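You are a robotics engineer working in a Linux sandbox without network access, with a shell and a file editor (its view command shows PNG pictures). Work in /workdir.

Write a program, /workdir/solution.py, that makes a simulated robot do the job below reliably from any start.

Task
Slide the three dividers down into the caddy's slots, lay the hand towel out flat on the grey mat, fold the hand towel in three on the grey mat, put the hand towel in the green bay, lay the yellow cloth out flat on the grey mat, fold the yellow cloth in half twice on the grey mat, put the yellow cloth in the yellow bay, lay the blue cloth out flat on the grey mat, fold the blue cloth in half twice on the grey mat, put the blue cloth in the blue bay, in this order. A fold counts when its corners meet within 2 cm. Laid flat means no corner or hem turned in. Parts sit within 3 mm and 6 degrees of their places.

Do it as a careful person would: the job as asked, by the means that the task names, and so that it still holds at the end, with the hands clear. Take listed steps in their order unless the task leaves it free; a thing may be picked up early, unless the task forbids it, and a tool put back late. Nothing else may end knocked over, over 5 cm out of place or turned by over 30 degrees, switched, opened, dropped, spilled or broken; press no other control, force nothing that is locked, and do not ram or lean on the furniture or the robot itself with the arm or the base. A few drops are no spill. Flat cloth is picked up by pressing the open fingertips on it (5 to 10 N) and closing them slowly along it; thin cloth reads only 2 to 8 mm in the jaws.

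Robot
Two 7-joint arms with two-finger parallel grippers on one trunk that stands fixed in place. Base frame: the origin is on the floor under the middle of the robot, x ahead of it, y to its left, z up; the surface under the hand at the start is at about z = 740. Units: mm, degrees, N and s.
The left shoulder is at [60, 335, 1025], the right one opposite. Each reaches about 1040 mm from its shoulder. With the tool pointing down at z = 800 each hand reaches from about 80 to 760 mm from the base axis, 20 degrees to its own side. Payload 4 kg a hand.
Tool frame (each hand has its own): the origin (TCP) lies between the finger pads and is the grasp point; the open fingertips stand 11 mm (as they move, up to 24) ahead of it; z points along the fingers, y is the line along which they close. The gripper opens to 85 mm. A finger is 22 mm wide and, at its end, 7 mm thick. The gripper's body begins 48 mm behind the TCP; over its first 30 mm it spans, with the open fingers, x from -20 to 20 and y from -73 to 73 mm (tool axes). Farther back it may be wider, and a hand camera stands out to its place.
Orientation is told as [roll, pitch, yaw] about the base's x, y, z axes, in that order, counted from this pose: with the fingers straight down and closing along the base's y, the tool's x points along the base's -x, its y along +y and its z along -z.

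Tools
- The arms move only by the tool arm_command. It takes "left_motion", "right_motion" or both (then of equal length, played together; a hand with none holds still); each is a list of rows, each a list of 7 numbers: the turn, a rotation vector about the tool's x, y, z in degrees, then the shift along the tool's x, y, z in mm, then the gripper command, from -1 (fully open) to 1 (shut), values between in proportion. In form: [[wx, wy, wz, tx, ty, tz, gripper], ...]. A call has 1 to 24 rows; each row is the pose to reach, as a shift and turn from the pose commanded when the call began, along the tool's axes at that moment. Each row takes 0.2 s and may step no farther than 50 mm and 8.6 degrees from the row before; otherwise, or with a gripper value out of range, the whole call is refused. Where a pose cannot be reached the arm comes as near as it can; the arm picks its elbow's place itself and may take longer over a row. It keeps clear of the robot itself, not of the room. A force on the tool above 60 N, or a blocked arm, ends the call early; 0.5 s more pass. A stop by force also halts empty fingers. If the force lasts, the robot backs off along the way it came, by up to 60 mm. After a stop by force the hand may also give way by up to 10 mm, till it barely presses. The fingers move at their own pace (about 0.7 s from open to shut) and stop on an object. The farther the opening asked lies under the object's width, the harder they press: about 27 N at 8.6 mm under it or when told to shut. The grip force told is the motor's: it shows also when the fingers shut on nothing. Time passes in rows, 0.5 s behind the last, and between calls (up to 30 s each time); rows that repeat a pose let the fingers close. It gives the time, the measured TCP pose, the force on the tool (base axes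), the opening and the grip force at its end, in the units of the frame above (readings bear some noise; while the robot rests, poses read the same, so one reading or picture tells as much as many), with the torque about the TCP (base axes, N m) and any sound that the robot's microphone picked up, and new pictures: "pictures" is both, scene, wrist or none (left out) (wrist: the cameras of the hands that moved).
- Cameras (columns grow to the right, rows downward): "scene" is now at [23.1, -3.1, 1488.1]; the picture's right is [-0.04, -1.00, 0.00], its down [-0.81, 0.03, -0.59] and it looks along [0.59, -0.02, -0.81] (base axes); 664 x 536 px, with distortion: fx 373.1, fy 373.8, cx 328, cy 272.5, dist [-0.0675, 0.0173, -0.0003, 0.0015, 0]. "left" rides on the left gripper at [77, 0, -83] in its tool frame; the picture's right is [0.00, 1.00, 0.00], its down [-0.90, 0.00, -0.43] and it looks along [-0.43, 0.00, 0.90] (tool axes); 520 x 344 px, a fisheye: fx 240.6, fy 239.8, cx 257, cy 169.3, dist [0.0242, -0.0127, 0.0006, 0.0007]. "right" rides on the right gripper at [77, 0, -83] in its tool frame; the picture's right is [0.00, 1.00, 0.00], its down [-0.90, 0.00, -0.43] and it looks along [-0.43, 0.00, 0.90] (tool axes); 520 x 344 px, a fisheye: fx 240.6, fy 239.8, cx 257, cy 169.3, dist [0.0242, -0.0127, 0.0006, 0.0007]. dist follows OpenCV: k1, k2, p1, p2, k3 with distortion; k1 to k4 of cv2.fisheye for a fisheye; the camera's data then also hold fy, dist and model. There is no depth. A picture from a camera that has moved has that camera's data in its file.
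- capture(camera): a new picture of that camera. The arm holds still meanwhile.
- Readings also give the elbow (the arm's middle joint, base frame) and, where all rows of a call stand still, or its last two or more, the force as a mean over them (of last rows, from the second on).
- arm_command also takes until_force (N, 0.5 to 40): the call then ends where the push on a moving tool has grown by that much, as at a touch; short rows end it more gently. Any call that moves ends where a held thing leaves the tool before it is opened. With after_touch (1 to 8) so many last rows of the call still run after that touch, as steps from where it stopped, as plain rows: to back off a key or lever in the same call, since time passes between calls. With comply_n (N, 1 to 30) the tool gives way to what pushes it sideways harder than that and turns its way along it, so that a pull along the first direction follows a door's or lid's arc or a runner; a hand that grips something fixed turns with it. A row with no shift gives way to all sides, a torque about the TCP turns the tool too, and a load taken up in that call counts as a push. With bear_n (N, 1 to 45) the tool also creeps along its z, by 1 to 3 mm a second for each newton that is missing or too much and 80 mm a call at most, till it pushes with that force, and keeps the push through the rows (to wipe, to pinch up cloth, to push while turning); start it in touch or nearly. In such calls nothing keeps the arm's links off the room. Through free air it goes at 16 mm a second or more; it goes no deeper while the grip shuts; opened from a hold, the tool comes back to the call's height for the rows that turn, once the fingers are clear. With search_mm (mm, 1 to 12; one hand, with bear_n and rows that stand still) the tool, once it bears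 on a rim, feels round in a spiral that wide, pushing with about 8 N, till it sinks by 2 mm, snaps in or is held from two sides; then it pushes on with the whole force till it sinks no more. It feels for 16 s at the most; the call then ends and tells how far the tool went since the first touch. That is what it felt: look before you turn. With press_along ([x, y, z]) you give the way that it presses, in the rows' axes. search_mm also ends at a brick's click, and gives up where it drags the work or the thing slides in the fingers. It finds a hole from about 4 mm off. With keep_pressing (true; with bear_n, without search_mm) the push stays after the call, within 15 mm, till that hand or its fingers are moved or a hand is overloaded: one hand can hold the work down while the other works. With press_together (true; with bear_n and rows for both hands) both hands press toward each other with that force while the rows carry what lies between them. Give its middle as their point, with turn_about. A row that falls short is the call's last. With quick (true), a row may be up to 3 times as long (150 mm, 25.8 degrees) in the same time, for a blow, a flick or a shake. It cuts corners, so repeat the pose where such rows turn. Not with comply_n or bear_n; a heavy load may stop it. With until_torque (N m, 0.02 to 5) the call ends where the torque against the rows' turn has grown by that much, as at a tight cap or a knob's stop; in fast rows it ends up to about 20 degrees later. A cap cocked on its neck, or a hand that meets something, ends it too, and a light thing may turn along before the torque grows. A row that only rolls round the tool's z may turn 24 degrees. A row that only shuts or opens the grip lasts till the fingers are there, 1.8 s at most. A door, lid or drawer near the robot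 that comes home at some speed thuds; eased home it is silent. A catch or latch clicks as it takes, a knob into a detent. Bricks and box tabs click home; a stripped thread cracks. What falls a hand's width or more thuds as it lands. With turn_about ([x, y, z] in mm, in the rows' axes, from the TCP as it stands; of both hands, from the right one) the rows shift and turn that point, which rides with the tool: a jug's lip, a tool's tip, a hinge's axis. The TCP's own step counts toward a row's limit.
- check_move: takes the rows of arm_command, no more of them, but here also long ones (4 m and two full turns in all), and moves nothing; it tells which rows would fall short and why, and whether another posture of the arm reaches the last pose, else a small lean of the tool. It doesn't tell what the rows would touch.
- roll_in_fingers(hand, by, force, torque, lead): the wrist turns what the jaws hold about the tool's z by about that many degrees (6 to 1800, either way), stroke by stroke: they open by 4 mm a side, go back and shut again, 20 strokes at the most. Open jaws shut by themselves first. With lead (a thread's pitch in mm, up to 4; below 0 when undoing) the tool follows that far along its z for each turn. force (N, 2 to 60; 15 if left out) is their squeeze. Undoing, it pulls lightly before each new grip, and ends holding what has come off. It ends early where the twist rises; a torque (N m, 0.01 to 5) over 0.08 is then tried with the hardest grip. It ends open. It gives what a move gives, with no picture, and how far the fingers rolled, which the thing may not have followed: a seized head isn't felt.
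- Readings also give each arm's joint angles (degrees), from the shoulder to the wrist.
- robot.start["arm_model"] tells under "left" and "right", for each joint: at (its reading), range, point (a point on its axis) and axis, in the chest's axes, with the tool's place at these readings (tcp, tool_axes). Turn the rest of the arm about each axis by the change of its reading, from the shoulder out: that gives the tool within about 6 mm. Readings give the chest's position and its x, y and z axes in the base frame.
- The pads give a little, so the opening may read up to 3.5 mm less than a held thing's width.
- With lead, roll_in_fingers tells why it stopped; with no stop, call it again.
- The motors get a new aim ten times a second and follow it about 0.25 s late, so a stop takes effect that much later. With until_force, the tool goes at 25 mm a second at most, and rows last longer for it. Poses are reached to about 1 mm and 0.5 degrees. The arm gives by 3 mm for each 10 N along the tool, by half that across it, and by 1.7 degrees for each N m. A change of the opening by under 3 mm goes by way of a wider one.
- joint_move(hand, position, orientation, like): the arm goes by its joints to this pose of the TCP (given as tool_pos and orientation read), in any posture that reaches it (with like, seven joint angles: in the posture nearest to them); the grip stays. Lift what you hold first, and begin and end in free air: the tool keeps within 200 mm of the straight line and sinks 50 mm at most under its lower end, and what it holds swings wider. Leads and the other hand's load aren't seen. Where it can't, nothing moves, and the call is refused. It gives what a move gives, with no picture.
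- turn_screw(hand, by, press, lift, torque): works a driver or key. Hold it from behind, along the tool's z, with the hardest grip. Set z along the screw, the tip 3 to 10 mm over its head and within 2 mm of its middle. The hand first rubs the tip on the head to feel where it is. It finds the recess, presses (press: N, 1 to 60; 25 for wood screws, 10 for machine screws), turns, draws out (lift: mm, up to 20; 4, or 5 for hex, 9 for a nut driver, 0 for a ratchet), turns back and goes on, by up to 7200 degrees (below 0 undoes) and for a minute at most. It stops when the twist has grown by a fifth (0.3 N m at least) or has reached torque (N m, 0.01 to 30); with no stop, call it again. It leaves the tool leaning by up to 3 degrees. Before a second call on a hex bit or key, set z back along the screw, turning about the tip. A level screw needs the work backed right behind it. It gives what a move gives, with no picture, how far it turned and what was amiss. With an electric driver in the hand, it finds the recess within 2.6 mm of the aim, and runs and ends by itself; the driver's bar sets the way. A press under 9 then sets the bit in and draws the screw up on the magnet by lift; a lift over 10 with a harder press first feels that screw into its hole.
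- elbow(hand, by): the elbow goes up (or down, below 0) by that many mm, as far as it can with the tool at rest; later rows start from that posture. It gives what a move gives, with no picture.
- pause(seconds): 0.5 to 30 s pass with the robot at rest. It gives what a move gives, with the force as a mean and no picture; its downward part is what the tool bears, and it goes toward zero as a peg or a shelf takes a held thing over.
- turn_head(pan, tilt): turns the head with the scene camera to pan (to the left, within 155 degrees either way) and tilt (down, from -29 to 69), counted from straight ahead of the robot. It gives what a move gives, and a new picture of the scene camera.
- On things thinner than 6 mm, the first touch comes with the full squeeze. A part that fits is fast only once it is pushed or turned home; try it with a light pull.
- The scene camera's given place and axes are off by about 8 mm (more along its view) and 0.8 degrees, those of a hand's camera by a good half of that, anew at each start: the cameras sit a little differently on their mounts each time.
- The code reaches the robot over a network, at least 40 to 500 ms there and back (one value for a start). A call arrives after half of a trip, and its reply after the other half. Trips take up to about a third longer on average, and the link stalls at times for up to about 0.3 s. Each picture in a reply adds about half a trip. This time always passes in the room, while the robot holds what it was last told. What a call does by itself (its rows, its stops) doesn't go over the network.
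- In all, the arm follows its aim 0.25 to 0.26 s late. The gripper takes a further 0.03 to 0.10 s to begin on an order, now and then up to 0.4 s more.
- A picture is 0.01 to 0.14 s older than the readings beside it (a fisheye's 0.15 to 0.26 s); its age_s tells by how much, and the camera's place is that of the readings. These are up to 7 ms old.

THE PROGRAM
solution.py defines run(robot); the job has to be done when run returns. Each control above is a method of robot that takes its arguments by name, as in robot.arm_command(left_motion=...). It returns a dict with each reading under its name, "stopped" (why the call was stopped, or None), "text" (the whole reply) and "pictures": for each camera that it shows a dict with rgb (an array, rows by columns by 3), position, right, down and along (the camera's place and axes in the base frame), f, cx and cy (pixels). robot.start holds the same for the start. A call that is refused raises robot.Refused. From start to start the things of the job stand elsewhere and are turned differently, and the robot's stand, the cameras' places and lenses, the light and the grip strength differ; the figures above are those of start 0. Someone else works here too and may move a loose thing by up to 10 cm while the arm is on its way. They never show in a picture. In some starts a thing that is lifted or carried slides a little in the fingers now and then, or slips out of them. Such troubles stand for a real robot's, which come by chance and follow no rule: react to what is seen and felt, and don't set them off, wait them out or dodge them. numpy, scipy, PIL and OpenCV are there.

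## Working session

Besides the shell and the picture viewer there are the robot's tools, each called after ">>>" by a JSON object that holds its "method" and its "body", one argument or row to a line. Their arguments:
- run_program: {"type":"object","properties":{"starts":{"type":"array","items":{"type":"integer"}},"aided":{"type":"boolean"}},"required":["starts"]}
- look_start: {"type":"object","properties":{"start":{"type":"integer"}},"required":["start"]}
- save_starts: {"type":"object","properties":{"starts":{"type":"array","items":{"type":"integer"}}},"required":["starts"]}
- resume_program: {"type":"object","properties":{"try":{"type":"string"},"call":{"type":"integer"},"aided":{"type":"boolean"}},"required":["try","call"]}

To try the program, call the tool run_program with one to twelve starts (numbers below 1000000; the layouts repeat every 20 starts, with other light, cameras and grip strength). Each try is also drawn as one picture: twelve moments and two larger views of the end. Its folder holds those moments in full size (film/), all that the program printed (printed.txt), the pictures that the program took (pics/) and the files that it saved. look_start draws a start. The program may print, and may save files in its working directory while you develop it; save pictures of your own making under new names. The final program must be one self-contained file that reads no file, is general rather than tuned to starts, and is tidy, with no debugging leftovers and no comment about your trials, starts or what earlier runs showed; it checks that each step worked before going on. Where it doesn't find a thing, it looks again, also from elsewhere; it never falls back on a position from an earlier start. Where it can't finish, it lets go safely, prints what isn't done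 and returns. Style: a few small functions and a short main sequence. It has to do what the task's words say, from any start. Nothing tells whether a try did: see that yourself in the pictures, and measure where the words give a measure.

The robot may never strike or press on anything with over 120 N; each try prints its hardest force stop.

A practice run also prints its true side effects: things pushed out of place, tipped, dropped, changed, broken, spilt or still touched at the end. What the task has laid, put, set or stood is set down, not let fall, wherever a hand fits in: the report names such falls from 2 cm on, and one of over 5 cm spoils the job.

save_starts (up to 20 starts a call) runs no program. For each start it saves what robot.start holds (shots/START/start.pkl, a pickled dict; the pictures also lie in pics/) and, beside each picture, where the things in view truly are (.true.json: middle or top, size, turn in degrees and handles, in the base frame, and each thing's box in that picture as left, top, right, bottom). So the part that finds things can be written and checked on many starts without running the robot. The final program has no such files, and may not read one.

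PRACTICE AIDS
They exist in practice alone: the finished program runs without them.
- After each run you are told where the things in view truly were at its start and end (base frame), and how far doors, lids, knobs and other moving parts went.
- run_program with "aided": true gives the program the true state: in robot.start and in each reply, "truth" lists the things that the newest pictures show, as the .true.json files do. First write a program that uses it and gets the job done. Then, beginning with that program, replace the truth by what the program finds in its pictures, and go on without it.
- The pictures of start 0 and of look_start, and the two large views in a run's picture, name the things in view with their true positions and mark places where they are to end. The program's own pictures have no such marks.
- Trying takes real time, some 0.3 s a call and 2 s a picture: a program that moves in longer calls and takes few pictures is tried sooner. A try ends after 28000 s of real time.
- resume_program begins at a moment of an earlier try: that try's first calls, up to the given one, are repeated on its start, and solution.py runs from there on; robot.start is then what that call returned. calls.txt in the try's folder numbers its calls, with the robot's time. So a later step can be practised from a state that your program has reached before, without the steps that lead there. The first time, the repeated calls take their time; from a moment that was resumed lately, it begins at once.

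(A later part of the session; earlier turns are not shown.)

```bash
cd /workdir; cat src/cloth.py
```

```text
# ---------------------------------------------------------------- handling cloth

HEM = 50.0                          # so much of the cloth stands up between the fingers in a pinch at its edge
ASIDE = 15.0                        # a pinch's distance from a corner
LOOSE = 22.0                        # and from the left end of a small folded cloth, where its layers lie loose
SPINES = {"green": (52, 9), "yellow": (44, 7), "blue": (44, 7)}     # a folded cloth's hem in a pinch, and its thickness
WORK = np.array([405.0, 130.0])     # cloth is laid out as near to here as there is room
# Where the fingers meet, the line that they close along, and their first opening. With a slant, the hand leans
# outward by so much and only the outer finger slides; without one, both do.
Pinch = namedtuple("Pinch", "point outward jaw slant")


def at_edge(point, outward, hem=HEM, slant=4.0):
    """A pinch with one finger on the cloth and one on the mat beside it."""
    return Pinch(point - hem * heading(outward), outward, hem + 8, slant)


def leans_to(aim):
    """The way that an aim leans, as a vector; an aim is a pose of the fingertips."""
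    return np.sign(aim[3]) * heading(aim[5] - 90)


def centre(aims):
    return np.mean([aim[:2] for aim in aims.values()], 0)


def fingertips(pose, sign=1):
    """The pose of the fingertips from the TCP's; with sign -1 the other way round."""
    return shifted(pose, *sign * TIP * tool_axes(pose)[:, 2])


def lacks(room, poses, drifts):
    """By how much these hands' poses are out of reach, too near the things in the room and too near each other."""
    covers = [balls(hand, pose, drifts and drifts[hand]) for hand, pose in poses.items()]
    found = [[strain(hand, pose) for hand, pose in poses.items()], room.intrusions(np.vstack([cover[1:9] for cover in covers]))]
    return np.concatenate(found + ([(overlaps(*covers) + covers[0][:, 3:] / 7 + 3).ravel()] if covers[1:] else [])).clip(0)


def leaned(aims, leans):
    """Poses that have the fingertips at their aims, with so much more roll and pitch."""
    return {hand: fingertips(aims[hand] + [0, 0, 0, *lean, 0], -1) for hand, lean in zip(aims, np.reshape(leans, (-1, 2)))}


def leaning(room, aims, roll_cost=1.5, drifts=None, start=None):
    """The least leans with which the hands can have their fingertips at these aims, and how awkward that is."""
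    costs = np.tile([roll_cost / 4, 1 / 4], len(aims))
    if not lacks(room, leaned(aims, 0 * costs), drifts).any():
        return 0 * costs, 0.0
    fit = least_squares(lambda leans: np.concatenate([2 * lacks(room, leaned(aims, leans), drifts), costs * leans]),
                        start if np.any(start) else 3.0 * (costs < 1), x_scale=1.0, ftol=2e-2, max_nfev=16)
    return fit.x, length(fit.fun)


def course(aims, keys, way):
    """Aims for hands that move as one. A key is their middle's x, y and height, their turn, and their lean toward way."""
    keys = np.array(keys, float)
    steps = np.vstack([keys[:1], *[np.linspace(a, b, 2 + int(max(abs(b[3] - a[3]) / 25, length(b[:2] - a[:2]) / 150)))[1:]
                                   for a, b in zip(keys, keys[1:])]])
    return [{hand: np.array([*placed([x, y, turn], aim[:2] - centre(aims)), aim[2] + height,
                             lean * np.sign(wrap(aim[5] + keys[-1, 3] - way)), 0, aim[5] + turn]) for hand, aim in aims.items()}
            for x, y, height, turn, lean in steps]


def slope(end, way, turn, hang, run, lean):
    """Keys that let hanging cloth come to rest, and then lay it down along way over a run that ends at end."""
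    heights = [hang + 30] * 3 + [*np.linspace(hang + 10, 17, 5)]
    return [(*end - (1 - k) * run * heading(way), height, turn, lean * (0.3 + 0.7 * k))
            for k, height in zip((0, 0, 0, 0, 0.25, 0.5, 0.75, 1), heights)]


def site(room, way, depth, breadth):
    """The middle of a free place for a cloth that is so deep along way."""
    return room.free_spot(box((0, 0), way, depth, breadth).max(0) + (15, 70), WORK)


def free_turn(hand, aim, point, yaw):
    """The turn that takes a hand from an aim to this yaw at point, the way round that its wrist allows."""
    goal = np.array([*point, 0, 0, 0, yaw])
    return wrap(yaw - aim[5]) + SIDE[hand] * (wind(hand, goal) - wind(hand, aim) - winding(hand, aim, goal))


def ease(steps):
    """Turns a hand less wherever its wrist would meet its stop on a course. Tells by how much at the most."""
    most = 0
    for before, aims in zip(steps, steps[1:]):
        for hand, aim in aims.items():
            there = wind(hand, before[hand]) + winding(hand, before[hand], aim)
            excess = there - np.clip(there, 36, 342)
            aim[5] -= SIDE[hand] * excess
            most = max(most, abs(excess))
    return most


def plan(room, pinches, route, orders=None):
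    """The best aims for these pinches, and what speaks against them; route gives the course that follows from aims."""
    options = []
    for order, turns in product(orders or permutations(HANDS, len(pinches)), product((90, -90), repeat=len(pinches))):
        aims, cost = {}, 0
        for hand, turn, (point, outward, jaw, slant) in zip(order, turns, pinches):
            aims[hand] = np.array([*point, room.mat, slant * turn / 90, 0, outward + turn])
            under = placed([*point + leans_to(aims[hand]) * jaw / 2, outward], grid((-1, -1), (1, 1), 0.25) * (jaw / 2 + 13, 14))
            cost += 100 * (lookup(np.float32(room.blocked), TABLE, under).mean() + room.in_caddy(under, 5).any())
            cost += 0.01 * abs(wind(hand, aims[hand]) - wind(hand, room.rig.pose(hand)))
            cost += max(-SIDE[hand] * point[1] - 130, 0) / 4 * (len(pinches) == 1)
        if all(strain(hand, aim) < 250 and 28 < wind(hand, aim) < 350 for hand, aim in aims.items()):
            steps = [aims, *route(aims)]
            options.append((cost + (ease(steps) / 8) ** 1.5, steps))
    best = np.inf, None
    for cost, steps in sorted(options, key=lambda option: option[0]):
        for step, roll_cost, weight in ((steps[0], 20, 1), (steps[-1], 1.5, 0.3), (steps[-5], 1.5, 0.3)):
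            cost += weight * leaning(room, step, roll_cost)[1] if cost < best[0] else 0
        best = min(best, (cost, steps[0]), key=lambda found: found[0])
    return best


def scooping(pose, side, jaw, gap, steepest):
    """Where a hand goes from pose as its fingers shut from jaw to gap: the inner one stays, the outer one keeps to the mat."""
    def tips(pose, gap):
        return pose[:3] + np.array([(0, side * gap / 2, TIP - 4), (0, -side * (gap / 2 + 7), TIP - 4)]) @ tool_axes(pose).T

    tilted = pose + [0, 0, 0, side * np.clip(abs(pose[3]) * (jaw / max(gap, 1) - 1), 0, max(steepest - abs(pose[3]), 0)), 0, 0]
    inner, outer = tips(pose, jaw) - tips(tilted, gap)
    return shifted(tilted, *inner[:2], outer[2])


def press(room, aims, jaw, force):
    """Presses the fingertips, so far apart, on the cloth."""
    rig, receded = room.rig, 0.0022 * max(jaw ** 2 - 2500, 0)
    poses = leaned(aims, leaning(room, aims, 20)[0])
    poses = {hand: shifted(pose, *leans_to(aims[hand]) * jaw / 2, -receded) for hand, pose in poses.items()}
    room.reach({hand: shifted(pose, dz=65) for hand, pose in poses.items()}, jaw)
    if rig.move({hand: shifted(pose, dz=26) for hand, pose in poses.items()}, 120):
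        raise Trouble("a hand was stopped on its way to the cloth")
    rig.move({hand: shifted(pose, dz=1) for hand, pose in poses.items()}, 25, until_force=5)
    rig.grip(aims, jaw, rows=3, bear_n=force)
    if any(rig.pose(hand)[2] > pose[2] + RIM - 6 for hand, pose in poses.items()):
        raise Trouble("something hard lies under the fingers")


def pinch(room, aims, jaw, force=10, steepest=0):
    """Presses the open fingertips on the cloth, shuts them slowly and lifts a little."""
    def follow(hand, gap):
        return scooping(rig.pose(hand), np.sign(aims[hand][3]), rig.opening[hand], gap, steepest)

    rig = room.rig
    press(room, aims, jaw, force)
    for _ in range(3):
        rig.opening.update({hand: min(rig.width(hand), jaw) for hand in aims})
        if not rig.grip(aims, 0, max(int(max(rig.opening[hand] for hand in aims) / 4.5), 1), follow, bear_n=force):
            break
    rig.move({hand: shifted(rig.pose(hand), dz=13) for hand in aims}, 60, rest=1)
    check_hold(rig, aims)


def check_hold(rig, hands):
    if not all(rig.holds(hand) for hand in hands):
        raise Trouble("the cloth is not in the fingers")


def carry(room, steps, speed, **options):
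    """Takes the fingertips, with the cloth in them, through a course."""
    rig = room.rig
    rig.settle(*steps[0])
    goals = {hand: [rig.pose(hand)] for hand in steps[0]}
    leans = np.ravel([(0, rig.pose(hand)[4]) for hand in goals])
    ease([{hand: rig.pose(hand) for hand in goals}, *steps])
    for aims in steps:
        drifts = {hand: rig.drifts(hand, *in_steps([rig.unwound(hand, [*goals[hand], pose])], 240))[-1]
                  for hand, pose in leaned(aims, leans).items()}
        leans = leaning(room, aims, drifts=drifts, start=leans)[0]
        for hand, pose in leaned(aims, leans).items():
            goals[hand].append(pose)
    goals = {hand: poses[1:] for hand, poses in goals.items()}
    if rig.clash(goals) > 8:
        raise Clash("the arms would meet")
    stopped = rig.move(goals, speed, **options)
    check_hold(rig, goals)
    if stopped and "until_force" not in options:
        raise Trouble("a hand was stopped with the cloth")
    return stopped


def lay(room, steps, speed, gape=30, draw=((15, 30), (25, 90)), **options):
    """Carries the cloth through a course and lets go; each hand draws off the way it leans, and the hem falls that way."""
    rig = room.rig
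    if carry(room, steps, speed, rest=1, **options):
        raise Trouble("a hand was stopped with the cloth")
    rig.grip(steps[-1], gape, rows=1)
    room.let_go = centre(steps[-1])
    rig.move({hand: [shifted(rig.pose(hand), *ahead * leans_to(aim), up) for ahead, up in draw]
              for hand, aim in steps[-1].items()}, 150)


def shift(room, pinches, route, speed, force=10, **release):
    """Pinches the cloth, carries it along a route and lets go."""
    cost, aims = plan(room, pinches, route)
    if cost > 30:
        raise Trouble("the cloth lies awkwardly")
    pinch(room, aims, pinches[0].jaw, force)
    lay(room, route(aims), speed, **release)


# ---------------------------------------------------------------- spreading

def detour(room, start, end):
    """A point that leads from start to end round the caddy, as far as that is worth the way."""
    def cost(via):
        line = np.vstack([np.linspace(start, via, 30), np.linspace(via, end, 30)])
        over = (np.abs(local(room.caddy, line)) < CADDY_HALF + 45).all(1).mean()
        return (length(via - start) + length(end - via)) * (1 + 3 * over)

    corners = box(room.caddy[:2], room.caddy[2], *2 * CADDY_HALF + 120)
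    return min([(start + end) / 2, *corners[corners[:, 0] > 300]], key=cost)


def drawing_out(room, colour, aims):
    """The course on which one hand lets the cloth hang and draws it out along the mat, which brings a corner out."""
    (hand, aim), = aims.items()
    hang = length(SIZES[colour]) - HEM
    run = min(hang + 45, 370)
    end = room.free_spot((100, run / 2 + 10), WORK) + (0, run / 2)
    turn, via = free_turn(hand, aim, end, 180 * (aim[3] <= 0)), detour(room, aim[:2], end - (0, run))
    return course(aims, [(*aim[:2], hang / 2, 0, 0), (*aim[:2], hang + 45, 0, 0), (*via, hang + 45, turn / 2, 0),
                         *slope(end, 90, turn, hang, run, 30)], 90)


def spread_by_one(room, colour, aims):
    steps, depth = drawing_out(room, colour, aims), length(SIZES[colour])
    lay(room, steps, 220)
    return box(centre(steps[-1]) + (0, HEM - depth / 2), 90, depth, 180)


def line_of(aims):
    """The way from the right hand to the left one, and their distance."""
    apart = (aims["left"] - aims["right"])[:2]
    return 90 + wrap(bearing(apart) - 90), length(apart)


def abreast(aims, span):
    """Two hands' aims, but so far apart and with the fingers closing across the line through them."""
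    line = line_of(aims)[0]
    return {hand: np.array([*centre(aims) + SIDE[hand] * span / 2 * heading(line), *aim[2:5], aim[5] + wrap(line - aim[5], 180)])
            for hand, aim in aims.items()}


def laying_out(room, colour, aims, first, ahead=False):
    """The course from a first key on which two hands lay the cloth out; and where it then lies.

    Thin cloth is laid with its pinched hems pointing back, for only then do they fall outward.
    """
    (long, short), (line, span) = SIZES[colour], line_of(aims)
    depth = short if span > 255 else long if abs(span + 2 * ASIDE - short) < 16 else length(SIZES[colour]) - 20
    reverse = long == short and sum(map(leans_to, aims.values())) @ heading(line - 90) > 0.5
    goal, way, run = (90, 0, 225) if span > 255 or ahead else (180, -90, 275) if reverse else (0, -90, 345)
    breadth = max(span + 2 * ASIDE, short)
    middle = site(room, way, depth, breadth)
    keys = slope(middle + (depth / 2 - HEM) * heading(way), way, goal - line, depth - HEM, run, 45)
    return course(aims, [first, *keys], way), box(middle, way, depth, breadth)


def spread_by_two(room, colour, aims):
    """Lets the cloth hang from two pinches, draws it taut between them and lays it out along the mat."""
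    (line, span), hang = line_of(aims), length(SIZES[colour]) - HEM
    middle, spot, turn = centre(aims), room.free_spot((120, 150), WORK + (0, 90)), np.clip(line, 45, 135) - line
    keys = [(*middle + (spot - middle) * far, high * hang, turned * turn, 0)
            for far, high, turned in ((0.05, 0.25, 0.55), (0.15, 0.55, 1), (0.5, 1, 1), (1, 1, 1))]
    carry(room, course(abreast(aims, max(span - 12, 125)), keys, 0), 220)
    carry(room, course(abreast(aims, hang), keys[-1:], 0), 25, until_force=2)
    span = line_of({hand: fingertips(room.rig.pose(hand)) for hand in HANDS})[1] - 7
    try:
        steps, rim = laying_out(room, colour, abreast(aims, span), keys[-1])
        lay(room, steps, 190)
    except Clash:
        steps, rim = laying_out(room, colour, abreast(aims, span), keys[-1], ahead=True)
        lay(room, steps, 190)
    return rim


def edge_holds(room, colour, outline):
    """For a nearly flat cloth: the ends of each edge, worth more if it is whole and was not held last."""
    figure = outline.figure(90)
    for a, b in zip(figure, np.roll(figure, -1, 0)):
        blunt = max(outline.lack(a), outline.lack(b))
        held = length((a + b) / 2 - room.let_go) < 90
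        worth = 30 * np.exp(-np.clip(blunt, 3, 12) / 6 - np.abs(length(b - a) - SIZES[colour]).min() / 12 - 1.3 * held)
        yield worth, [at_edge(point, bearing(b - a) - 90) for point in (a + 19 * unit(b - a), b - 19 * unit(b - a))]


def corner_holds(colour, outline):
    """Pairs of corners, and corners with a stretch of edge, each with how likely lifting them is to spread the cloth."""
    corners, (long, short), aside = outline.corners()[:6], SIZES[colour], int(ASIDE) + 1
    for a, b in combinations(corners, 2):
        span, line = length(a.tip - b.tip), bearing(a.tip - b.tip)
        ends = [min(c.at - aside, c.at + aside, key=lambda at: abs(heading(outline.edge(at)[1] - line)[0])) for c in (a, b)]
        straight = outline.bow(a.at, a.at + int(wrap(b.at - a.at, len(outline.rim)))) < 16
        edge = 8 if straight and abs(span - short) < 14 else 5 if straight and abs(span - long) < 14 else 0.3 if span > long + 14 else 1
        if span > 130:
            yield (a.score + 0.08) * (b.score + 0.08) * edge, [at_edge(*outline.edge(at)) for at in ends]
    for corner, k in product(corners[:3], (1, -1)):
        runs = [run for run in range(150, 240, 15) if outline.bow(corner.at, corner.at + k * run) < 11]
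        if runs:
            yield 0.6 * corner.score ** 1.5 * runs[-1] / 200, [at_edge(*outline.edge(corner.at + k * r)) for r in (aside, runs[-1] - 14)]


def holds(room, colour, outline):
    """Ways to take hold of a cloth that is to be spread, as their worth and their pinches."""
    share, misfit, corners = outline.area / SIZES[colour].prod(), outline.misfit(), outline.corners()[:3]
    for corner, k in product(corners, (16, -16)):
        yield 0.05 * (corner.score + 0.08), [at_edge(*outline.edge(corner.at + k))]
    if share > 0.86 and misfit < 30:
        yield from edge_holds(room, colour, outline)
    elif share < 0.56 and misfit < 15:          # folded: only its top layer is taken
        for corner in corners:
            outward = outline.edge(corner.at)[1]
            yield corner.score + 0.2, [Pinch(corner.tip - 68 * heading(outward), outward, 44, 4)]
    else:
        yield from corner_holds(colour, outline)


def spread(room, colour, outline):
    """Lifts the cloth by the most promising one or two places and lays it out again. Tells where it lies."""
    def route(aims):
        if len(aims) == 1:
            return drawing_out(room, colour, aims)
        return laying_out(room, colour, abreast(aims, line_of(aims)[1]), (*centre(aims), 200, 0, 0))[0]

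    options = [(worth * room.chance.lognormal(0, 0.4 + 0.5 * room.setbacks), pinches) for worth, pinches in holds(room, colour, outline)]
    best, choice = 0, None
    for worth, pinches in sorted(options, key=lambda option: -option[0]):
        if worth > best:
            cost, aims = plan(room, pinches, route)
            if cost < 25 and worth * np.exp(-cost / 12) > best:
                best, choice = worth * np.exp(-cost / 12), (aims, pinches[0].jaw)
    if choice is None:
        return fetch(room, colour, outline)
    pinch(room, *choice)
    return (spread_by_two if len(choice[0]) == 2 else spread_by_one)(room, colour, choice[0])


def fetch(room, colour, outline):
    """Draws out a cloth that has no edge free, by a place that is well clear of the caddy's walls."""
    spots, depths = outline.grid[outline.mask][::37], outline.depth[outline.mask][::37]
    clearances = length(spots[:, None] - room.walls()).min(1)
    reaches = np.min([length(spots - SHOULDER[hand][:2]) for hand in HANDS], 0)
    worths = depths.clip(0, 25) + 3 * clearances.clip(0, 55) - (reaches - 700).clip(0)
    spot = spots[room.chance.normal(worths, 1 + 3 * room.setbacks).argmax()]
    plans = [plan(room, [Pinch(spot, way, 48, 0)], lambda aims: drawing_out(room, colour, aims)) for way in range(0, 180, 45)]
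    aims = min(plans, key=lambda found: found[0])[1]
    if aims is None or length(spot - room.walls()).min() < 40:
        raise Trouble(f"the {colour} cloth is out of reach")
    pinch(room, aims, 48, 7)
    return spread_by_one(room, colour, aims)


def smooth_corner(room, colour, outline):
    """Holds the cloth down with one finger, and strokes its bluntest corner outward with the other."""
    rig, corner = room.rig, max(outline.figure(90), key=outline.lack)
    way, inside, jaw = unit(corner - outline.middle), 1.5 * outline.lack(corner) + 12, 12
    cost, aims = plan(room, [Pinch(corner - inside * way, bearing(way), jaw, -2.7)], lambda aims: [aims] * 5)
    if cost > 30:
        raise Trouble("the cloth lies awkwardly")
    press(room, aims, jaw, 6)
    rig.grip(aims, min(jaw + inside + 10, 75), 11, lambda hand, gap: shifted(rig.pose(hand), *way * (gap - jaw) / 2), bear_n=6)
    return outline.rim


def put_down(room, colour):
    """Ends a move that went wrong: cloth that is still aloft is laid down by one hand."""
    rig = room.rig
    aloft = [hand for hand in HANDS if rig.holds(hand) and rig.pose(hand)[2] > room.mat + 80][:1]
    shut = [hand for hand in HANDS if rig.opening[hand] < 20 and hand not in aloft]
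    if shut:
        rig.grip(shut, 45, rows=1)
    for hand in aloft:
        room.reach({hand: rig.pose(hand)})
        spread_by_one(room, colour, {hand: np.array([*fingertips(rig.pose(hand))[:2], room.mat, 0, 0, rig.pose(hand)[5]])})


# ---------------------------------------------------------------- folding and stowing

def near_ends(left, right):
    """The places for two pinches on a line across a cloth."""
    way = unit(left - right)
    return left - (LOOSE if length(left - right) < 150 else ASIDE) * way, right + ASIDE * way


def crease(outline, way, share, jaw=48):
    """Pinches on a line across way, this share of the way from the rear edge; the cloth's depth and breadth."""
    rear_left, rear_right, front_right, front_left = outline.figure(way)
    left, right = rear_left + share * (front_left - rear_left), rear_right + share * (front_right - rear_right)
    pinches = [Pinch(point, bearing(left - right) - 90, jaw, 0) for point in near_ends(left, right)]
    return pinches, length(front_left + front_right - rear_left - rear_right) / 2, length(left - right)


def fold_in_half(room, colour, outline, way=-83, jaw=48, force=10):
    """Lifts the cloth by its middle line and lays both halves down together, with the fold toward way."""
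    pinches, depth, breadth = crease(outline, way, 0.5, jaw)
    hang, middle = (depth - jaw) / 2, site(room, way, depth / 2, breadth)
    keys = slope(middle + (depth / 4 - jaw / 2) * heading(way), way, wrap(way - pinches[0].outward), hang, hang + 35, 30)
    shift(room, pinches, lambda aims: course(aims, [(*centre(aims), k * hang, 0, 0) for k in (0.6, 1.2)] + keys, way), 115, force=force)
    return box(middle, way, depth / 2, breadth)


def fold_in_three(room, colour, outline, draw=((30, 0), (40, 80))):
    """Lifts the towel by the line at a third, lays its long part out and turns the rest back onto that."""
    pinches, depth, breadth = crease(outline, 90, 0.322)
    middle, turn, hang = site(room, 90, depth / 3, breadth) + (0, 30), wrap(90 - pinches[0].outward), depth * 0.678 - 22
    x, tail = middle - (0, depth / 6)
    path = [*[(-40, hang + 25, 0)] * 3, (-40, hang + 8, 0), (70, 138, 0), (185, 60, 0), (150, 88, 5), (118, 100, 10),
            (73, 76, 24), (38, 48, 35), (15, 26, 40)]
    keys = [(x, tail + ahead, height, turn, lean) for ahead, height, lean in path]
    shift(room, pinches, lambda aims: course(aims, [(*centre(aims), k * hang, 0, 0) for k in (0.5, 0.8)] + keys, -90), 120, draw=draw)
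    return box(middle, 90, depth / 3, breadth)


def fold_again(room, colour, outline):
    return fold_in_half(room, colour, outline, 7, 66, 16)


def turn_to_bay(room, colour):
    """The way that the fold round all a cloth's layers faces on the mat, and the way that it is to face in the bay."""
    return (90, 180 + wrap(room.caddy[2], 180)) if colour == "green" else (7, wrap(room.caddy[2], 90) - 3 * (colour == "yellow"))


def stow(room, colour, outline):
    """Takes the folded cloth by both ends of the fold that runs round all its layers, and lays it down in its bay."""
    def route(aims):
        back, turn = centre(aims) - 25 * heading(outward), wrap(way - outward)
        keys = [(*bay + ahead * heading(way), height, turn, 28) for ahead, height in path]
        return course(aims, [(*back, 0.7 * hang, 0, 10), (*back, depth + 35, 0, 10), *keys], way)

    view_bay(room, colour)
    bay, (spine, way), (hem, thickness) = placed(room.caddy, BAYS[colour][0]), turn_to_bay(room, colour), SPINES[colour]
    rear_left, rear_right, front_right, front_left = outline.figure(spine)
    along, depth = unit(front_left - front_right), length(front_left + front_right - rear_left - rear_right) / 2
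    outward, hang, first = bearing(along) - 90, depth - hem + 4, 11 - depth / 2
    path = [(first, depth + 35)] * 3 + [(first + k * (depth - hem), FLOOR + 18 + (hang - 14) * (1 - k ** 1.4)) for k in (0, 0.3, 0.55, 0.8, 1)]
    pinches = [at_edge(end, outward, hem, np.degrees(thickness / (hem + 8))) for end in near_ends(front_left, front_right)]
    cost, aims = plan(room, pinches, route, [HANDS[::-1] if spine > 45 else HANDS])
    if cost > 30:
        raise Trouble("the cloth lies awkwardly")
    pinch(room, aims, hem + 8, steepest=21)
    if min(map(room.rig.width, HANDS)) < 0.53 * thickness:
        raise Trouble("not all layers are in the fingers")
    steps = route(aims)
    carry(room, steps[:-5], 130)
    lay(room, steps[-5:], 25, 34, until_force=10)
```

```bash
cd /workdir; cat src/sight.py src/rig.py
```

```text
# ---------------------------------------------------------------- seeing cloth

SIZES = {"green": np.array([346.0, 246.0]), "yellow": np.array([245.0, 245.0]), "blue": np.array([245.0, 245.0])}
HUES = {"green": (-0.475, -0.38), "yellow": (0.215, -0.87), "blue": (-0.415, 0.43)}     # against the mat's
Corner = namedtuple("Corner", "tip at score")


class Outline:
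    """A cloth's outline on the mat, counter-clockwise in steps of 1 mm, with the shading inside it."""

    def __init__(self, mask, points, top):
        self.mask, self.grid = mask, points
        self.shade = ndimage.gaussian_filter(np.log(top[..., 1] + 4.0), 1.0)
        cell = points[1, 0, 0] - points[0, 0, 0]
        self.depth = cell * ndimage.distance_transform_edt(mask)
        rim = max(cv2.findContours(np.uint8(mask), cv2.RETR_EXTERNAL, cv2.CHAIN_APPROX_NONE)[0], key=len)[:, 0, ::-1]
        rim = ndimage.gaussian_filter1d(points[0, 0] + cell * rim, 1.2, axis=0, mode="wrap")
        rim = np.vstack([rim, rim[:1]])
        rim = rim if cv2.contourArea(np.float32(rim), True) > 0 else rim[::-1]
        run = np.concatenate([[0], length(np.diff(rim, axis=0)).cumsum()])
        self.rim = np.column_stack([np.interp(np.arange(run[-1]), run, column) for column in rim.T])
        self.area = mask.sum() * cell ** 2
        self.middle = points[mask].mean(0)

    def stretch(self, first, last):
        return self.rim.take(range(first, last + 1) if first < last else range(first, last - 1, -1), 0, mode="wrap")

    def nearest(self, point):
        return self.rim[length(self.rim - point).argmin()]

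    def edge(self, at):
        """A point of the outline and the way that is outward there."""
        piece = self.stretch(at - 10, at + 10)
        return piece[10], bearing(piece[-1] - piece[0]) - 90

    def bow(self, first, last):
        """How far a stretch of the outline strays from a straight line."""
        piece = self.stretch(first, last)
        return np.abs(local([*piece[0], bearing(piece[-1] - piece[0])], piece)[:, 1]).max()

    def corners(self):
        """The outline's tips, those first that look most like the cloth's own corners."""
        ahead, behind = np.roll(self.rim, -18, 0) - self.rim, self.rim - np.roll(self.rim, 18, 0)
        turns = wrap(bearing(ahead.T) - bearing(behind.T))
        tips = np.flatnonzero((turns == ndimage.maximum_filter1d(turns, 31, mode="wrap")) & (turns > min(35, turns.max() - 1)))
        return sorted((Corner(self.rim[at], at, self.cornerness(at)) for at in tips), key=lambda corner: -corner.score)

    def cornerness(self, at):
        """A cloth's own corner is sharp, square, straight-edged and evenly lit; a fold's is seldom all of that."""
        arms = [self.stretch(at + 5 * k, at + 34 * k) for k in (-1, 1)]
        ways = [unit(arm[15:].mean(0) - arm[:15].mean(0)) for arm in arms]
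        normals = np.array([(-way[1], way[0]) for way in ways])
        bent = max(np.std(arm @ normal) for arm, normal in zip(arms, normals))
        tip = np.linalg.lstsq(normals, [arm.mean(0) @ normal for arm, normal in zip(arms, normals)], rcond=None)[0]
        blunt = length(self.stretch(at - 10, at + 10) - tip).min()
        angle = np.degrees(np.arccos(np.clip(ways[0] @ ways[1], -1, 1)))
        near = self.shade[(self.depth > 4) & (length(self.grid - self.rim[at]) < 55)]
        uneven = np.ptp(np.percentile(near, (2, 98))) if near.size else 1.0
        shape = np.exp(-((angle - 90) / 16) ** 2 - (bent / 0.9) ** 2 - (max(blunt - 2, 0) / 2.5) ** 2)
        return shape * (0.4 + 0.6 * np.exp(-(uneven / 0.17) ** 2))

    def figure(self, way):
        """The corners of the four-sided figure that fits best: rear left, rear right, front right, front left along way."""
        middle, _, turn = cv2.minAreaRect(np.float32(self.rim))
        lines = []
        for outward in way + wrap(turn - way, 90) + np.array([90, 180, 270, 0]):
            out, along = local([*middle, outward], self.rim).T
            side = (out / out.max() > np.abs(along) / along.max()) & (np.abs(along) < 0.88 * along.max())
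            slope, offset = np.polyfit(along[side], out[side], 1) if side.sum() > 9 else (0, out.max())
            normal = placed([0, 0, outward], (1, -slope))
            lines.append([*normal, -offset - normal @ middle])
        crossings = np.cross(lines, np.roll(lines, -1, 0))
        return crossings[:, :2] / crossings[:, 2:]

    def sides(self, way=90):
        """The lengths of the figure's sides, along way and across it in turn."""
        figure = self.figure(way)
        return length(figure - np.roll(figure, 1, 0))

    def lack(self, corner):
        return length(self.nearest(corner) - corner)

    def seams(self):
        """How plainly the edge of a layer shows well inside the outline."""
        valleys = ndimage.gaussian_filter(self.shade, 3.0) - ndimage.gaussian_filter(self.shade, 0.8)
        return np.sort(valleys[self.depth > 15])[-30:].min(initial=1.0)

    def misfit(self):
        """How far the outline and the figure's border lie apart at the most."""
        figure = self.figure(90)
        border = np.linspace(figure, np.roll(figure, 1, 0), 120).reshape(-1, 1, 2)
        gaps = length(border - self.rim)
        return max(gaps.min(0).max(), gaps.min(1).max())


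def likeness(room, view, colour):
    """For each pixel: 0 if it has the mat's hue, 1 if it has this cloth's, under a half for all else."""
    hue, table = hues(view.rgb), at_height(TABLE, room.mat)
    mat = np.median(view.sample(hue, table)[room.free & (view.sample(view.clear, table) > 0.9)], axis=0)
    along, across = np.moveaxis(local([*mat, bearing(HUES[colour])], hue) / length(HUES[colour]), -1, 0)
    return np.float32(along - 1.5 * np.maximum(np.abs(across) - 0.15, 0)) * view.clear


def trace(room, view, colour, points, rise=3.0):
    """The outline of the cloth of this colour, outside its own bay, on a grid of points so high over the mat; or None."""
    level = at_height(points, room.mat + rise)
    like = view.sample(likeness(room, view, colour), level)
    outside = ~room.in_bay(colour, points, 14) & room.on_mat(points, 60)
    core = largest(ndimage.binary_opening((like > 0.7) & outside, iterations=2))
    mask = ndimage.binary_fill_holes(largest((like > 0.48) & ndimage.binary_dilation(core, iterations=5) & outside))
    if mask.mean() * np.ptp(points, axis=(0, 1)).prod() > 2500:
        return Outline(mask, points, view.sample(view.rgb, level))


def spot_cloth(room, colour):
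    """A cloth's outline as the head's camera sees it, with the hands out of the way."""
    room.reach(PARK, OPEN)
    for view in room.rig.head_views():
        room.track_caddy(view)
        outline = trace(room, view, colour, TABLE)
        if outline:
            room.map_mat(view, ndimage.binary_dilation(outline.mask, np.ones((3, 3)), iterations=6))
            return outline
    raise Trouble(f"the {colour} cloth is not to be seen")


def hover(room, rim, margin, lowest=320):
    """Takes the nearer hand's camera to where it sees all within a margin of these points from above. Gives the hand."""
    rig = room.rig
    hand = min(HANDS, key=lambda h: length(rim.mean(0) - SHOULDER[h][:2]))
    poses = []
    for yaw, pitch in product(range(0, 360, 15), (0, 10, 20)):
        low, high = np.percentile(local([0, 0, yaw], rim), (0, 100), axis=0)
        middle, half = placed([0, 0, yaw], (low + high) / 2), (high - low) / 2 + margin
        poses.append(rig.overlook(hand, at_height(middle, room.mat), max(2.25 * half[0], 1.3 * half[1], lowest), yaw, pitch, 9))
    room.reach({hand: min(poses, key=lambda p: 10 * strain(hand, p) + p[2] + 2 * abs(p[4] - 10)
                          + 0.5 * abs(wind(hand, p) - 200) + 0.3 * abs(wind(hand, p) - wind(hand, rig.pose(hand))))}, OPEN)
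    return hand


def view_cloth(room, colour, rim=None, lowest=320):
    """A cloth's outline as a hand's camera sees it; rim is where it should be, if that is known."""
    for margin in (30, 50, 70, 90):
        rim = spot_cloth(room, colour).rim if rim is None else rim
        view, points = room.rig.look(hover(room, rim, margin, lowest)), grid(rim.min(0) - 130, rim.max(0) + 130, 1.0)
        outline = trace(room, view, colour, points)
        rim = outline and outline.rim
        if outline and not outline.mask[[0, -1]].any() and not outline.mask[:, [0, -1]].any():
            if view.sample(cv2.erode(view.clear, np.ones((7, 7)), borderValue=0), at_height(rim, room.mat + 3)[None]).min() > 0.5:
                layers, layer = min(SIZES[colour].prod() / outline.area, 4), 1.5 if colour != "green" and outline.misfit() < 15 else 3
                return trace(room, view, colour, points, layers * layer) or outline
    raise Trouble(f"the {colour} cloth is not to be seen whole")


def view_bay(room, colour):
    """A view into a bay, always from the same place over it, which also corrects the caddy's pose."""
    middle, half = BAYS[colour]
    for _ in range(2):
        if not room.sure:
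            room.reach(PARK, OPEN)
            room.find_caddy()
        eye, way = at_height(placed(room.caddy, middle), room.mat), wrap(room.caddy[2], 180)
        poses = [room.rig.overlook("right", eye, max(260, 1.6 * half[1]), yaw, pitch, 9) for yaw in (way, way + 180) for pitch in (0, 10)]
        room.reach({"right": easiest("right", poses)}, OPEN)
        view = room.sight_caddy("right")
        if room.sure:
            break
    return view


def trace_in_bay(room, colour):
    """The outline of the cloth in its own bay, or None. It is paler than the floor was, and its shadow is darker."""
    view, (empty, caddy), (middle, half) = view_bay(room, colour), room.empty[colour], BAYS[colour]
    points = grid(*placed(room.caddy, middle) + np.outer((-1, 1), [max(half) + 40] * 2), 1.0)
    now, before = (cv2.GaussianBlur(np.float32(seen.sample(seen.rgb, at_height(spots, room.mat + FLOOR + 8))), (0, 0), 1.0)
                   for seen, spots in ((view, points), (empty, placed(caddy, local(room.caddy, points)))))
    changes = (hues(before) - hues(now)) @ HUES[colour] / length(HUES[colour]) ** 2, np.log((now.max(-1) + 4) / (before.max(-1) + 4))
    inside = room.in_bay(colour, points)
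    paler, lighter = (change - np.median(change[room.in_bay(colour, points, 30) & ~inside]) for change in changes)
    cloth = ndimage.binary_opening(inside & (paler > 0.14) & (paler + lighter.clip(None, 0) / 2 > 0.14), iterations=3)
    floor = ~inside | (paler + lighter < -0.12) & (paler < 0.25) | ndimage.binary_opening(paler < 0.02, iterations=2)
    picture = np.uint8(np.clip(128 + 200 * np.dstack([paler, lighter, paler + lighter]), 0, 255))
    mask = ndimage.binary_closing(cv2.watershed(picture, np.int32(np.where(cloth, 2, floor))) == 2, iterations=3)
    if largest(mask).sum() > 2500:
        return Outline(ndimage.binary_fill_holes(largest(mask)), points, now)


def find_cloth(room, colour, rim):
    """A cloth's outline, on the mat or else in its own bay."""
    try:
        return view_cloth(room, colour, rim)
    except Trouble:
        outline = trace_in_bay(room, colour)
        if not outline:
            raise
        return outline


# ---------------------------------------------------------------- the robot

class Arm:
    """An arm's joints, for foreseeing where its elbow goes."""

    def __init__(self, model, chest):
        self.zero, self.axes, self.tool = np.array(model["at"]), np.array(model["axis"]), np.array(model["tool_axes"]).T
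        self.stops = np.transpose(model["range"])
        self.links = np.diff([*model["point"], model["tcp"]], axis=0, prepend=[np.negative(chest)])

    def elbows(self, angles, poses):
        """The elbow's places as the tool goes through these poses with the least turning of the joints."""
        found = []
        for pose in np.repeat(poses, 2, axis=0):
            frames = [np.eye(3)]
            for turn in Rotation.from_rotvec(self.axes * (angles - self.zero)[:, None], degrees=True).as_matrix():
                frames.append(frames[-1] @ turn)
            points = np.einsum("nij,nj->ni", frames, self.links).cumsum(0)
            axes = np.einsum("nij,nj->ni", frames[:-1], self.axes)
            rates = np.vstack([np.cross(axes, points[-1] - points[:-1]).T / 300, axes.T])
            error = [*(pose[:3] - points[-1]) / 300, *Rotation.from_matrix(tool_axes(pose) @ (frames[-1] @ self.tool).T).as_rotvec()]
            change = np.degrees(rates.T @ np.linalg.solve(rates @ rates.T + 2e-3 * np.eye(6), error))
            angles = np.clip(angles + change.clip(-12, 12), *self.stops)
            found.append(points[3])
        return found[1::2]


def in_steps(paths, speed):
    """Paths of equally many poses, cut into steps that take one row each."""
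    steps = [np.diff(path, axis=0) for path in paths]
    counts = np.max([np.maximum(length(s[:, :3]) / (0.2 * speed), length(s[:, 3:]) / 7.0) for s in steps], axis=0)
    marks = np.concatenate([[0], *[i + np.arange(1, n + 1) / n for i, n in enumerate(np.ceil(counts - 0.02).clip(1))]])
    return [np.column_stack([np.interp(marks, range(len(path)), column) for column in path.T]) for path in paths]


def schedule(costs):
    """The cheapest way from the first corner of a table to the last, going on by a row, a column or both; and its cost."""
    best = {(0, 0): (0.0, [(0, 0)])}
    for i, j in list(np.ndindex(costs.shape))[1:]:
        cost, way = min((best[at] for at in ((i - 1, j - 1), (i - 1, j), (i, j - 1)) if at in best), key=lambda b: b[0])
        best[i, j] = cost + costs[i, j], way + [(i, j)]
    return best[costs.shape[0] - 1, costs.shape[1] - 1]


class Rig:
    """The robot, driven by poses in the base frame."""

    def __init__(self, robot):
        self.robot, self.last = robot, robot.start
        self.opening = dict.fromkeys(HANDS, OPEN)
        self.mounts = {camera: np.zeros(6) for camera in (*HANDS, "scene")}
        self.arms = {hand: Arm(robot.start["arm_model"][hand], robot.start["chest position"]) for hand in HANDS}
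        self.seats = {}
        for hand in HANDS:
            picture, pose = robot.start["pictures"][hand], self.pose(hand)
            self.seats[hand] = np.array([picture["position"] - pose[:3], *[picture[k] for k in AXES]]) @ tool_axes(pose)

    def pose(self, hand):
        return np.array([*self.last[hand + "_tool_pos"], *self.last[hand + "_orientation"]], float)

    def width(self, hand):
        return self.last[hand + "_width"]

    def holds(self, hand):
        return self.opening[hand] == 0 and self.width(hand) > 0.7

    def twisted(self, hand):
        """Whether the shoulder has turned over into the posture that leaves its joints little room."""
        first, _, third = np.abs(self.last[hand + "_joint angles"][:3])
        return first > 112 or third > 120

    def drift(self, hand):
        """How far the elbow is from its highest place."""
        return self.last[hand + "_elbow"] - limbs(hand, self.pose(hand))[1]

    def force(self, hand):
        return np.array(self.last.get(hand + "_mean force", self.last[hand + "_contact_force"]), float)

    def unwound(self, hand, poses):
        """The hand's pose and then these, with yaws that lead the wrist round the way that is free."""
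        path = np.vstack([self.pose(hand), poses])
        winds = np.array([wind(hand, pose) for pose in path])
        guess = 185 - self.last[hand + "_joint angles"][6]
        winds[0] = guess + wrap(winds[0] - guess)
        for i in range(1, len(path)):
            short = wrap(path[i, 5] - path[i - 1, 5])
            near = winds[i - 1] + SIDE[hand] * short
            winds[i] = near + wrap(winds[i] - near) if abs(short) < 20 else winds[i]
            path[i, 5] = path[i - 1, 5] + short + SIDE[hand] * 360 * round((winds[i] - near) / 360)
        return path

    def move(self, goals, speed=220.0, opening=None, rest=0, **options):
        """Takes the hands together through their poses (one or a list each). Tells why it stopped early, or None."""
        paths = dict(zip(goals, in_steps([self.unwound(hand, poses) for hand, poses in goals.items()], speed)))
        count = len(paths[next(iter(goals))]) - 1
        order = np.arange(1, count + rest + 1).clip(0, count)
        self.opening.update({hand: opening for hand in goals if opening is not None})
        for part in np.array_split(order, -(-len(order) // 24)):
            if self.command({hand: self.rows(hand, path[part]) for hand, path in paths.items()}, **options):
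                break
        return self.last["stopped"]

    def drifts(self, hand, path):
        """How far the elbow will be from its highest place at each pose of a path."""
        elbows = self.arms[hand].elbows(np.array(self.last[hand + "_joint angles"]), path)
        return [elbow - limbs(hand, pose)[1] for pose, elbow in zip(path, elbows)]

    def sweep(self, hand, path):
        """The arm's balls at each pose of a path."""
        return np.array([balls(hand, *step) for step in zip(path, self.drifts(hand, path))])

    def clash(self, goals):
        """How far the arms would run into each other on a move through these poses."""
        paths = dict(zip(goals, in_steps([self.unwound(hand, poses) for hand, poses in goals.items()], 240)))
        depth = overlaps(*[self.sweep(hand, paths.get(hand, [self.pose(hand)])) for hand in HANDS]).max((1, 2))
        return depth.max() - max(depth[0] - 5, 0)

    def route(self, goals):
        """Poses, row by row, that take both hands to their goals past each other; and how near that brings the arms."""
        options = {hand: [] for hand in HANDS}
        for hand, goal in goals.items():
            ends = self.pose(hand), goal
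            asides = [shifted(end, *unit(PARK[hand][:2] - end[:2]) * min(length(PARK[hand][:2] - end[:2]), 160), 30) for end in ends]
            for poses in ([goal], [asides[0], goal], [asides[1], goal], [*asides, goal]):
                path, = in_steps([self.unwound(hand, poses)], 240)
                options[hand].append((path, self.sweep(hand, path)))
        plans = []
        for (left, left_balls), (right, right_balls) in product(*options.values()):
            depth = overlaps(left_balls[:, None], right_balls[None]).max((2, 3))
            cost, way = schedule(1 + ((depth + 25).clip(0) / 12) ** 2)
            i, j = np.transpose(way)
            plans.append((cost, {"left": left[i[1:]], "right": right[j[1:]]}, depth[i, j].max() - max(depth[0, 0], 0)))
            if depth[i, j].max() < -25:
                break
        return min(plans, key=lambda plan: plan[0])[1:]

    def swing(self, hand, pose):
        """Takes a hand through free air to a pose, into the posture with the elbow up, which plain moves drift away from."""
        like = [-SIDE[hand] * bearing(pose[:2] - SHOULDER[hand][:2]) - 10, 35, -12, 85, 5, 60, 185 - wind(hand, pose)]
        try:
            self.last = self.robot.joint_move(hand=hand, position=pose[:3].tolist(), orientation=wrap(pose[3:]).tolist(),
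                                              like=list(map(float, like)))
        except self.robot.Refused:
            self.move({hand: pose})

    def rows(self, hand, poses):
        """Rows for arm_command; if the arm lags far behind the first pose, the gap is closed bit by bit."""
        now = self.pose(hand)
        axes, rows = tool_axes(now), []
        for pose in np.asarray(poses):
            turn = Rotation.from_matrix(axes.T @ tool_axes(pose)).as_rotvec(degrees=True)
            row = np.concatenate([turn, (pose[:3] - now[:3]) @ axes])
            before = rows[-1] if rows else np.zeros(6)
            step = row - before
            rows.append(before + step / max(1.0, length(step[:3]) / 8.4, length(step[3:]) / 49.0))
        return [[*map(float, row), grip_command(self.opening[hand])] for row in rows]

    def command(self, rows, **options):
        try:
            self.last = self.robot.arm_command(**{hand + "_motion": r for hand, r in rows.items()}, **options)
        except self.robot.Refused as refusal:
            raise Trouble(f"a move was refused: {refusal}") from None
        return self.last["stopped"]

    def grip(self, hands, opening, rows=2, follow=None, **options):
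        """Moves the fingers to an opening over so many rows; follow may give a hand's pose for each opening on the way."""
        motions = {}
        for hand in hands:
            gaps = np.linspace(self.opening[hand], opening, rows + 1)[[*range(1, rows + 1), -1]]
            moves = self.rows(hand, [follow(hand, gap) for gap in gaps]) if follow else [[0.0] * 7] * len(gaps)
            motions[hand] = [[*move[:6], grip_command(gap)] for move, gap in zip(moves, gaps)]
            self.opening[hand] = opening
        return self.command(motions, **options)

    def settle(self, *hands):
        """Brings an elbow that has drifted aside back up."""
        for hand in hands:
            if length(self.drift(hand)) > 70:
                with suppress(self.robot.Refused):
                    self.last = self.robot.elbow(hand=hand, by=float(np.clip(5 - self.drift(hand)[2], 5, 200)))

    def picture(self, camera):
        """A new picture; a hand's camera is placed by the hand's own reading, so that seeing and moving agree."""
        picture = dict(self.robot.capture(camera=camera)["pictures"][camera])
        if camera in HANDS:
            pose = self.pose(camera)
            seat = self.seats[camera] @ tool_axes(pose).T
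            picture.update(zip(AXES, seat[1:]), position=pose[:3] + seat[0])
        return picture

    def look(self, camera):
        return View(self.picture(camera), self.mounts[camera])

    def head_views(self):
        """Views of the head's camera: straight ahead, to both sides, and ahead again."""
        for turn in (None, (25, 50), (-25, 50), (0, 54)):
            if turn or abs(self.last["head pan, tilt"][0]) > 12:
                pan, tilt = turn or (0, 54)
                self.last = self.robot.turn_head(pan=pan, tilt=tilt)
            yield self.look("scene")

    def viewpoint(self, hand, eye, yaw, pitch=0.0):
        """The hand's pose that has its camera at eye."""
        pose = np.array([0, 0, 0, 0, pitch, yaw], float)
        pose[:3] = eye - tool_axes(pose) @ self.seats[hand][0]
        return pose

    def overlook(self, hand, point, height, yaw, pitch=0.0, aim=16.0):
        """The hand's pose that has its camera so high over a point, which it sees aim degrees off the fingers' line."""
        back = height * np.tan(np.radians(aim - pitch)) * heading(yaw)
        return self.viewpoint(hand, point + np.array([*-back, height]), yaw, pitch)

    def travel(self, goals, clear, **options):
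        """Moves the hands by way of the height clear, or higher."""
        routes = {}
        for hand, goal in goals.items():
            now = self.pose(hand)
            routes[hand] = [shifted(now, dz=max(clear - now[2], 0)), shifted(goal, dz=max(clear - goal[2], 0)), goal]
        return self.move(routes, **options)


def grip_command(opening):
    return float(np.clip(1 - 2 * opening / OPEN, -1, 1))
```

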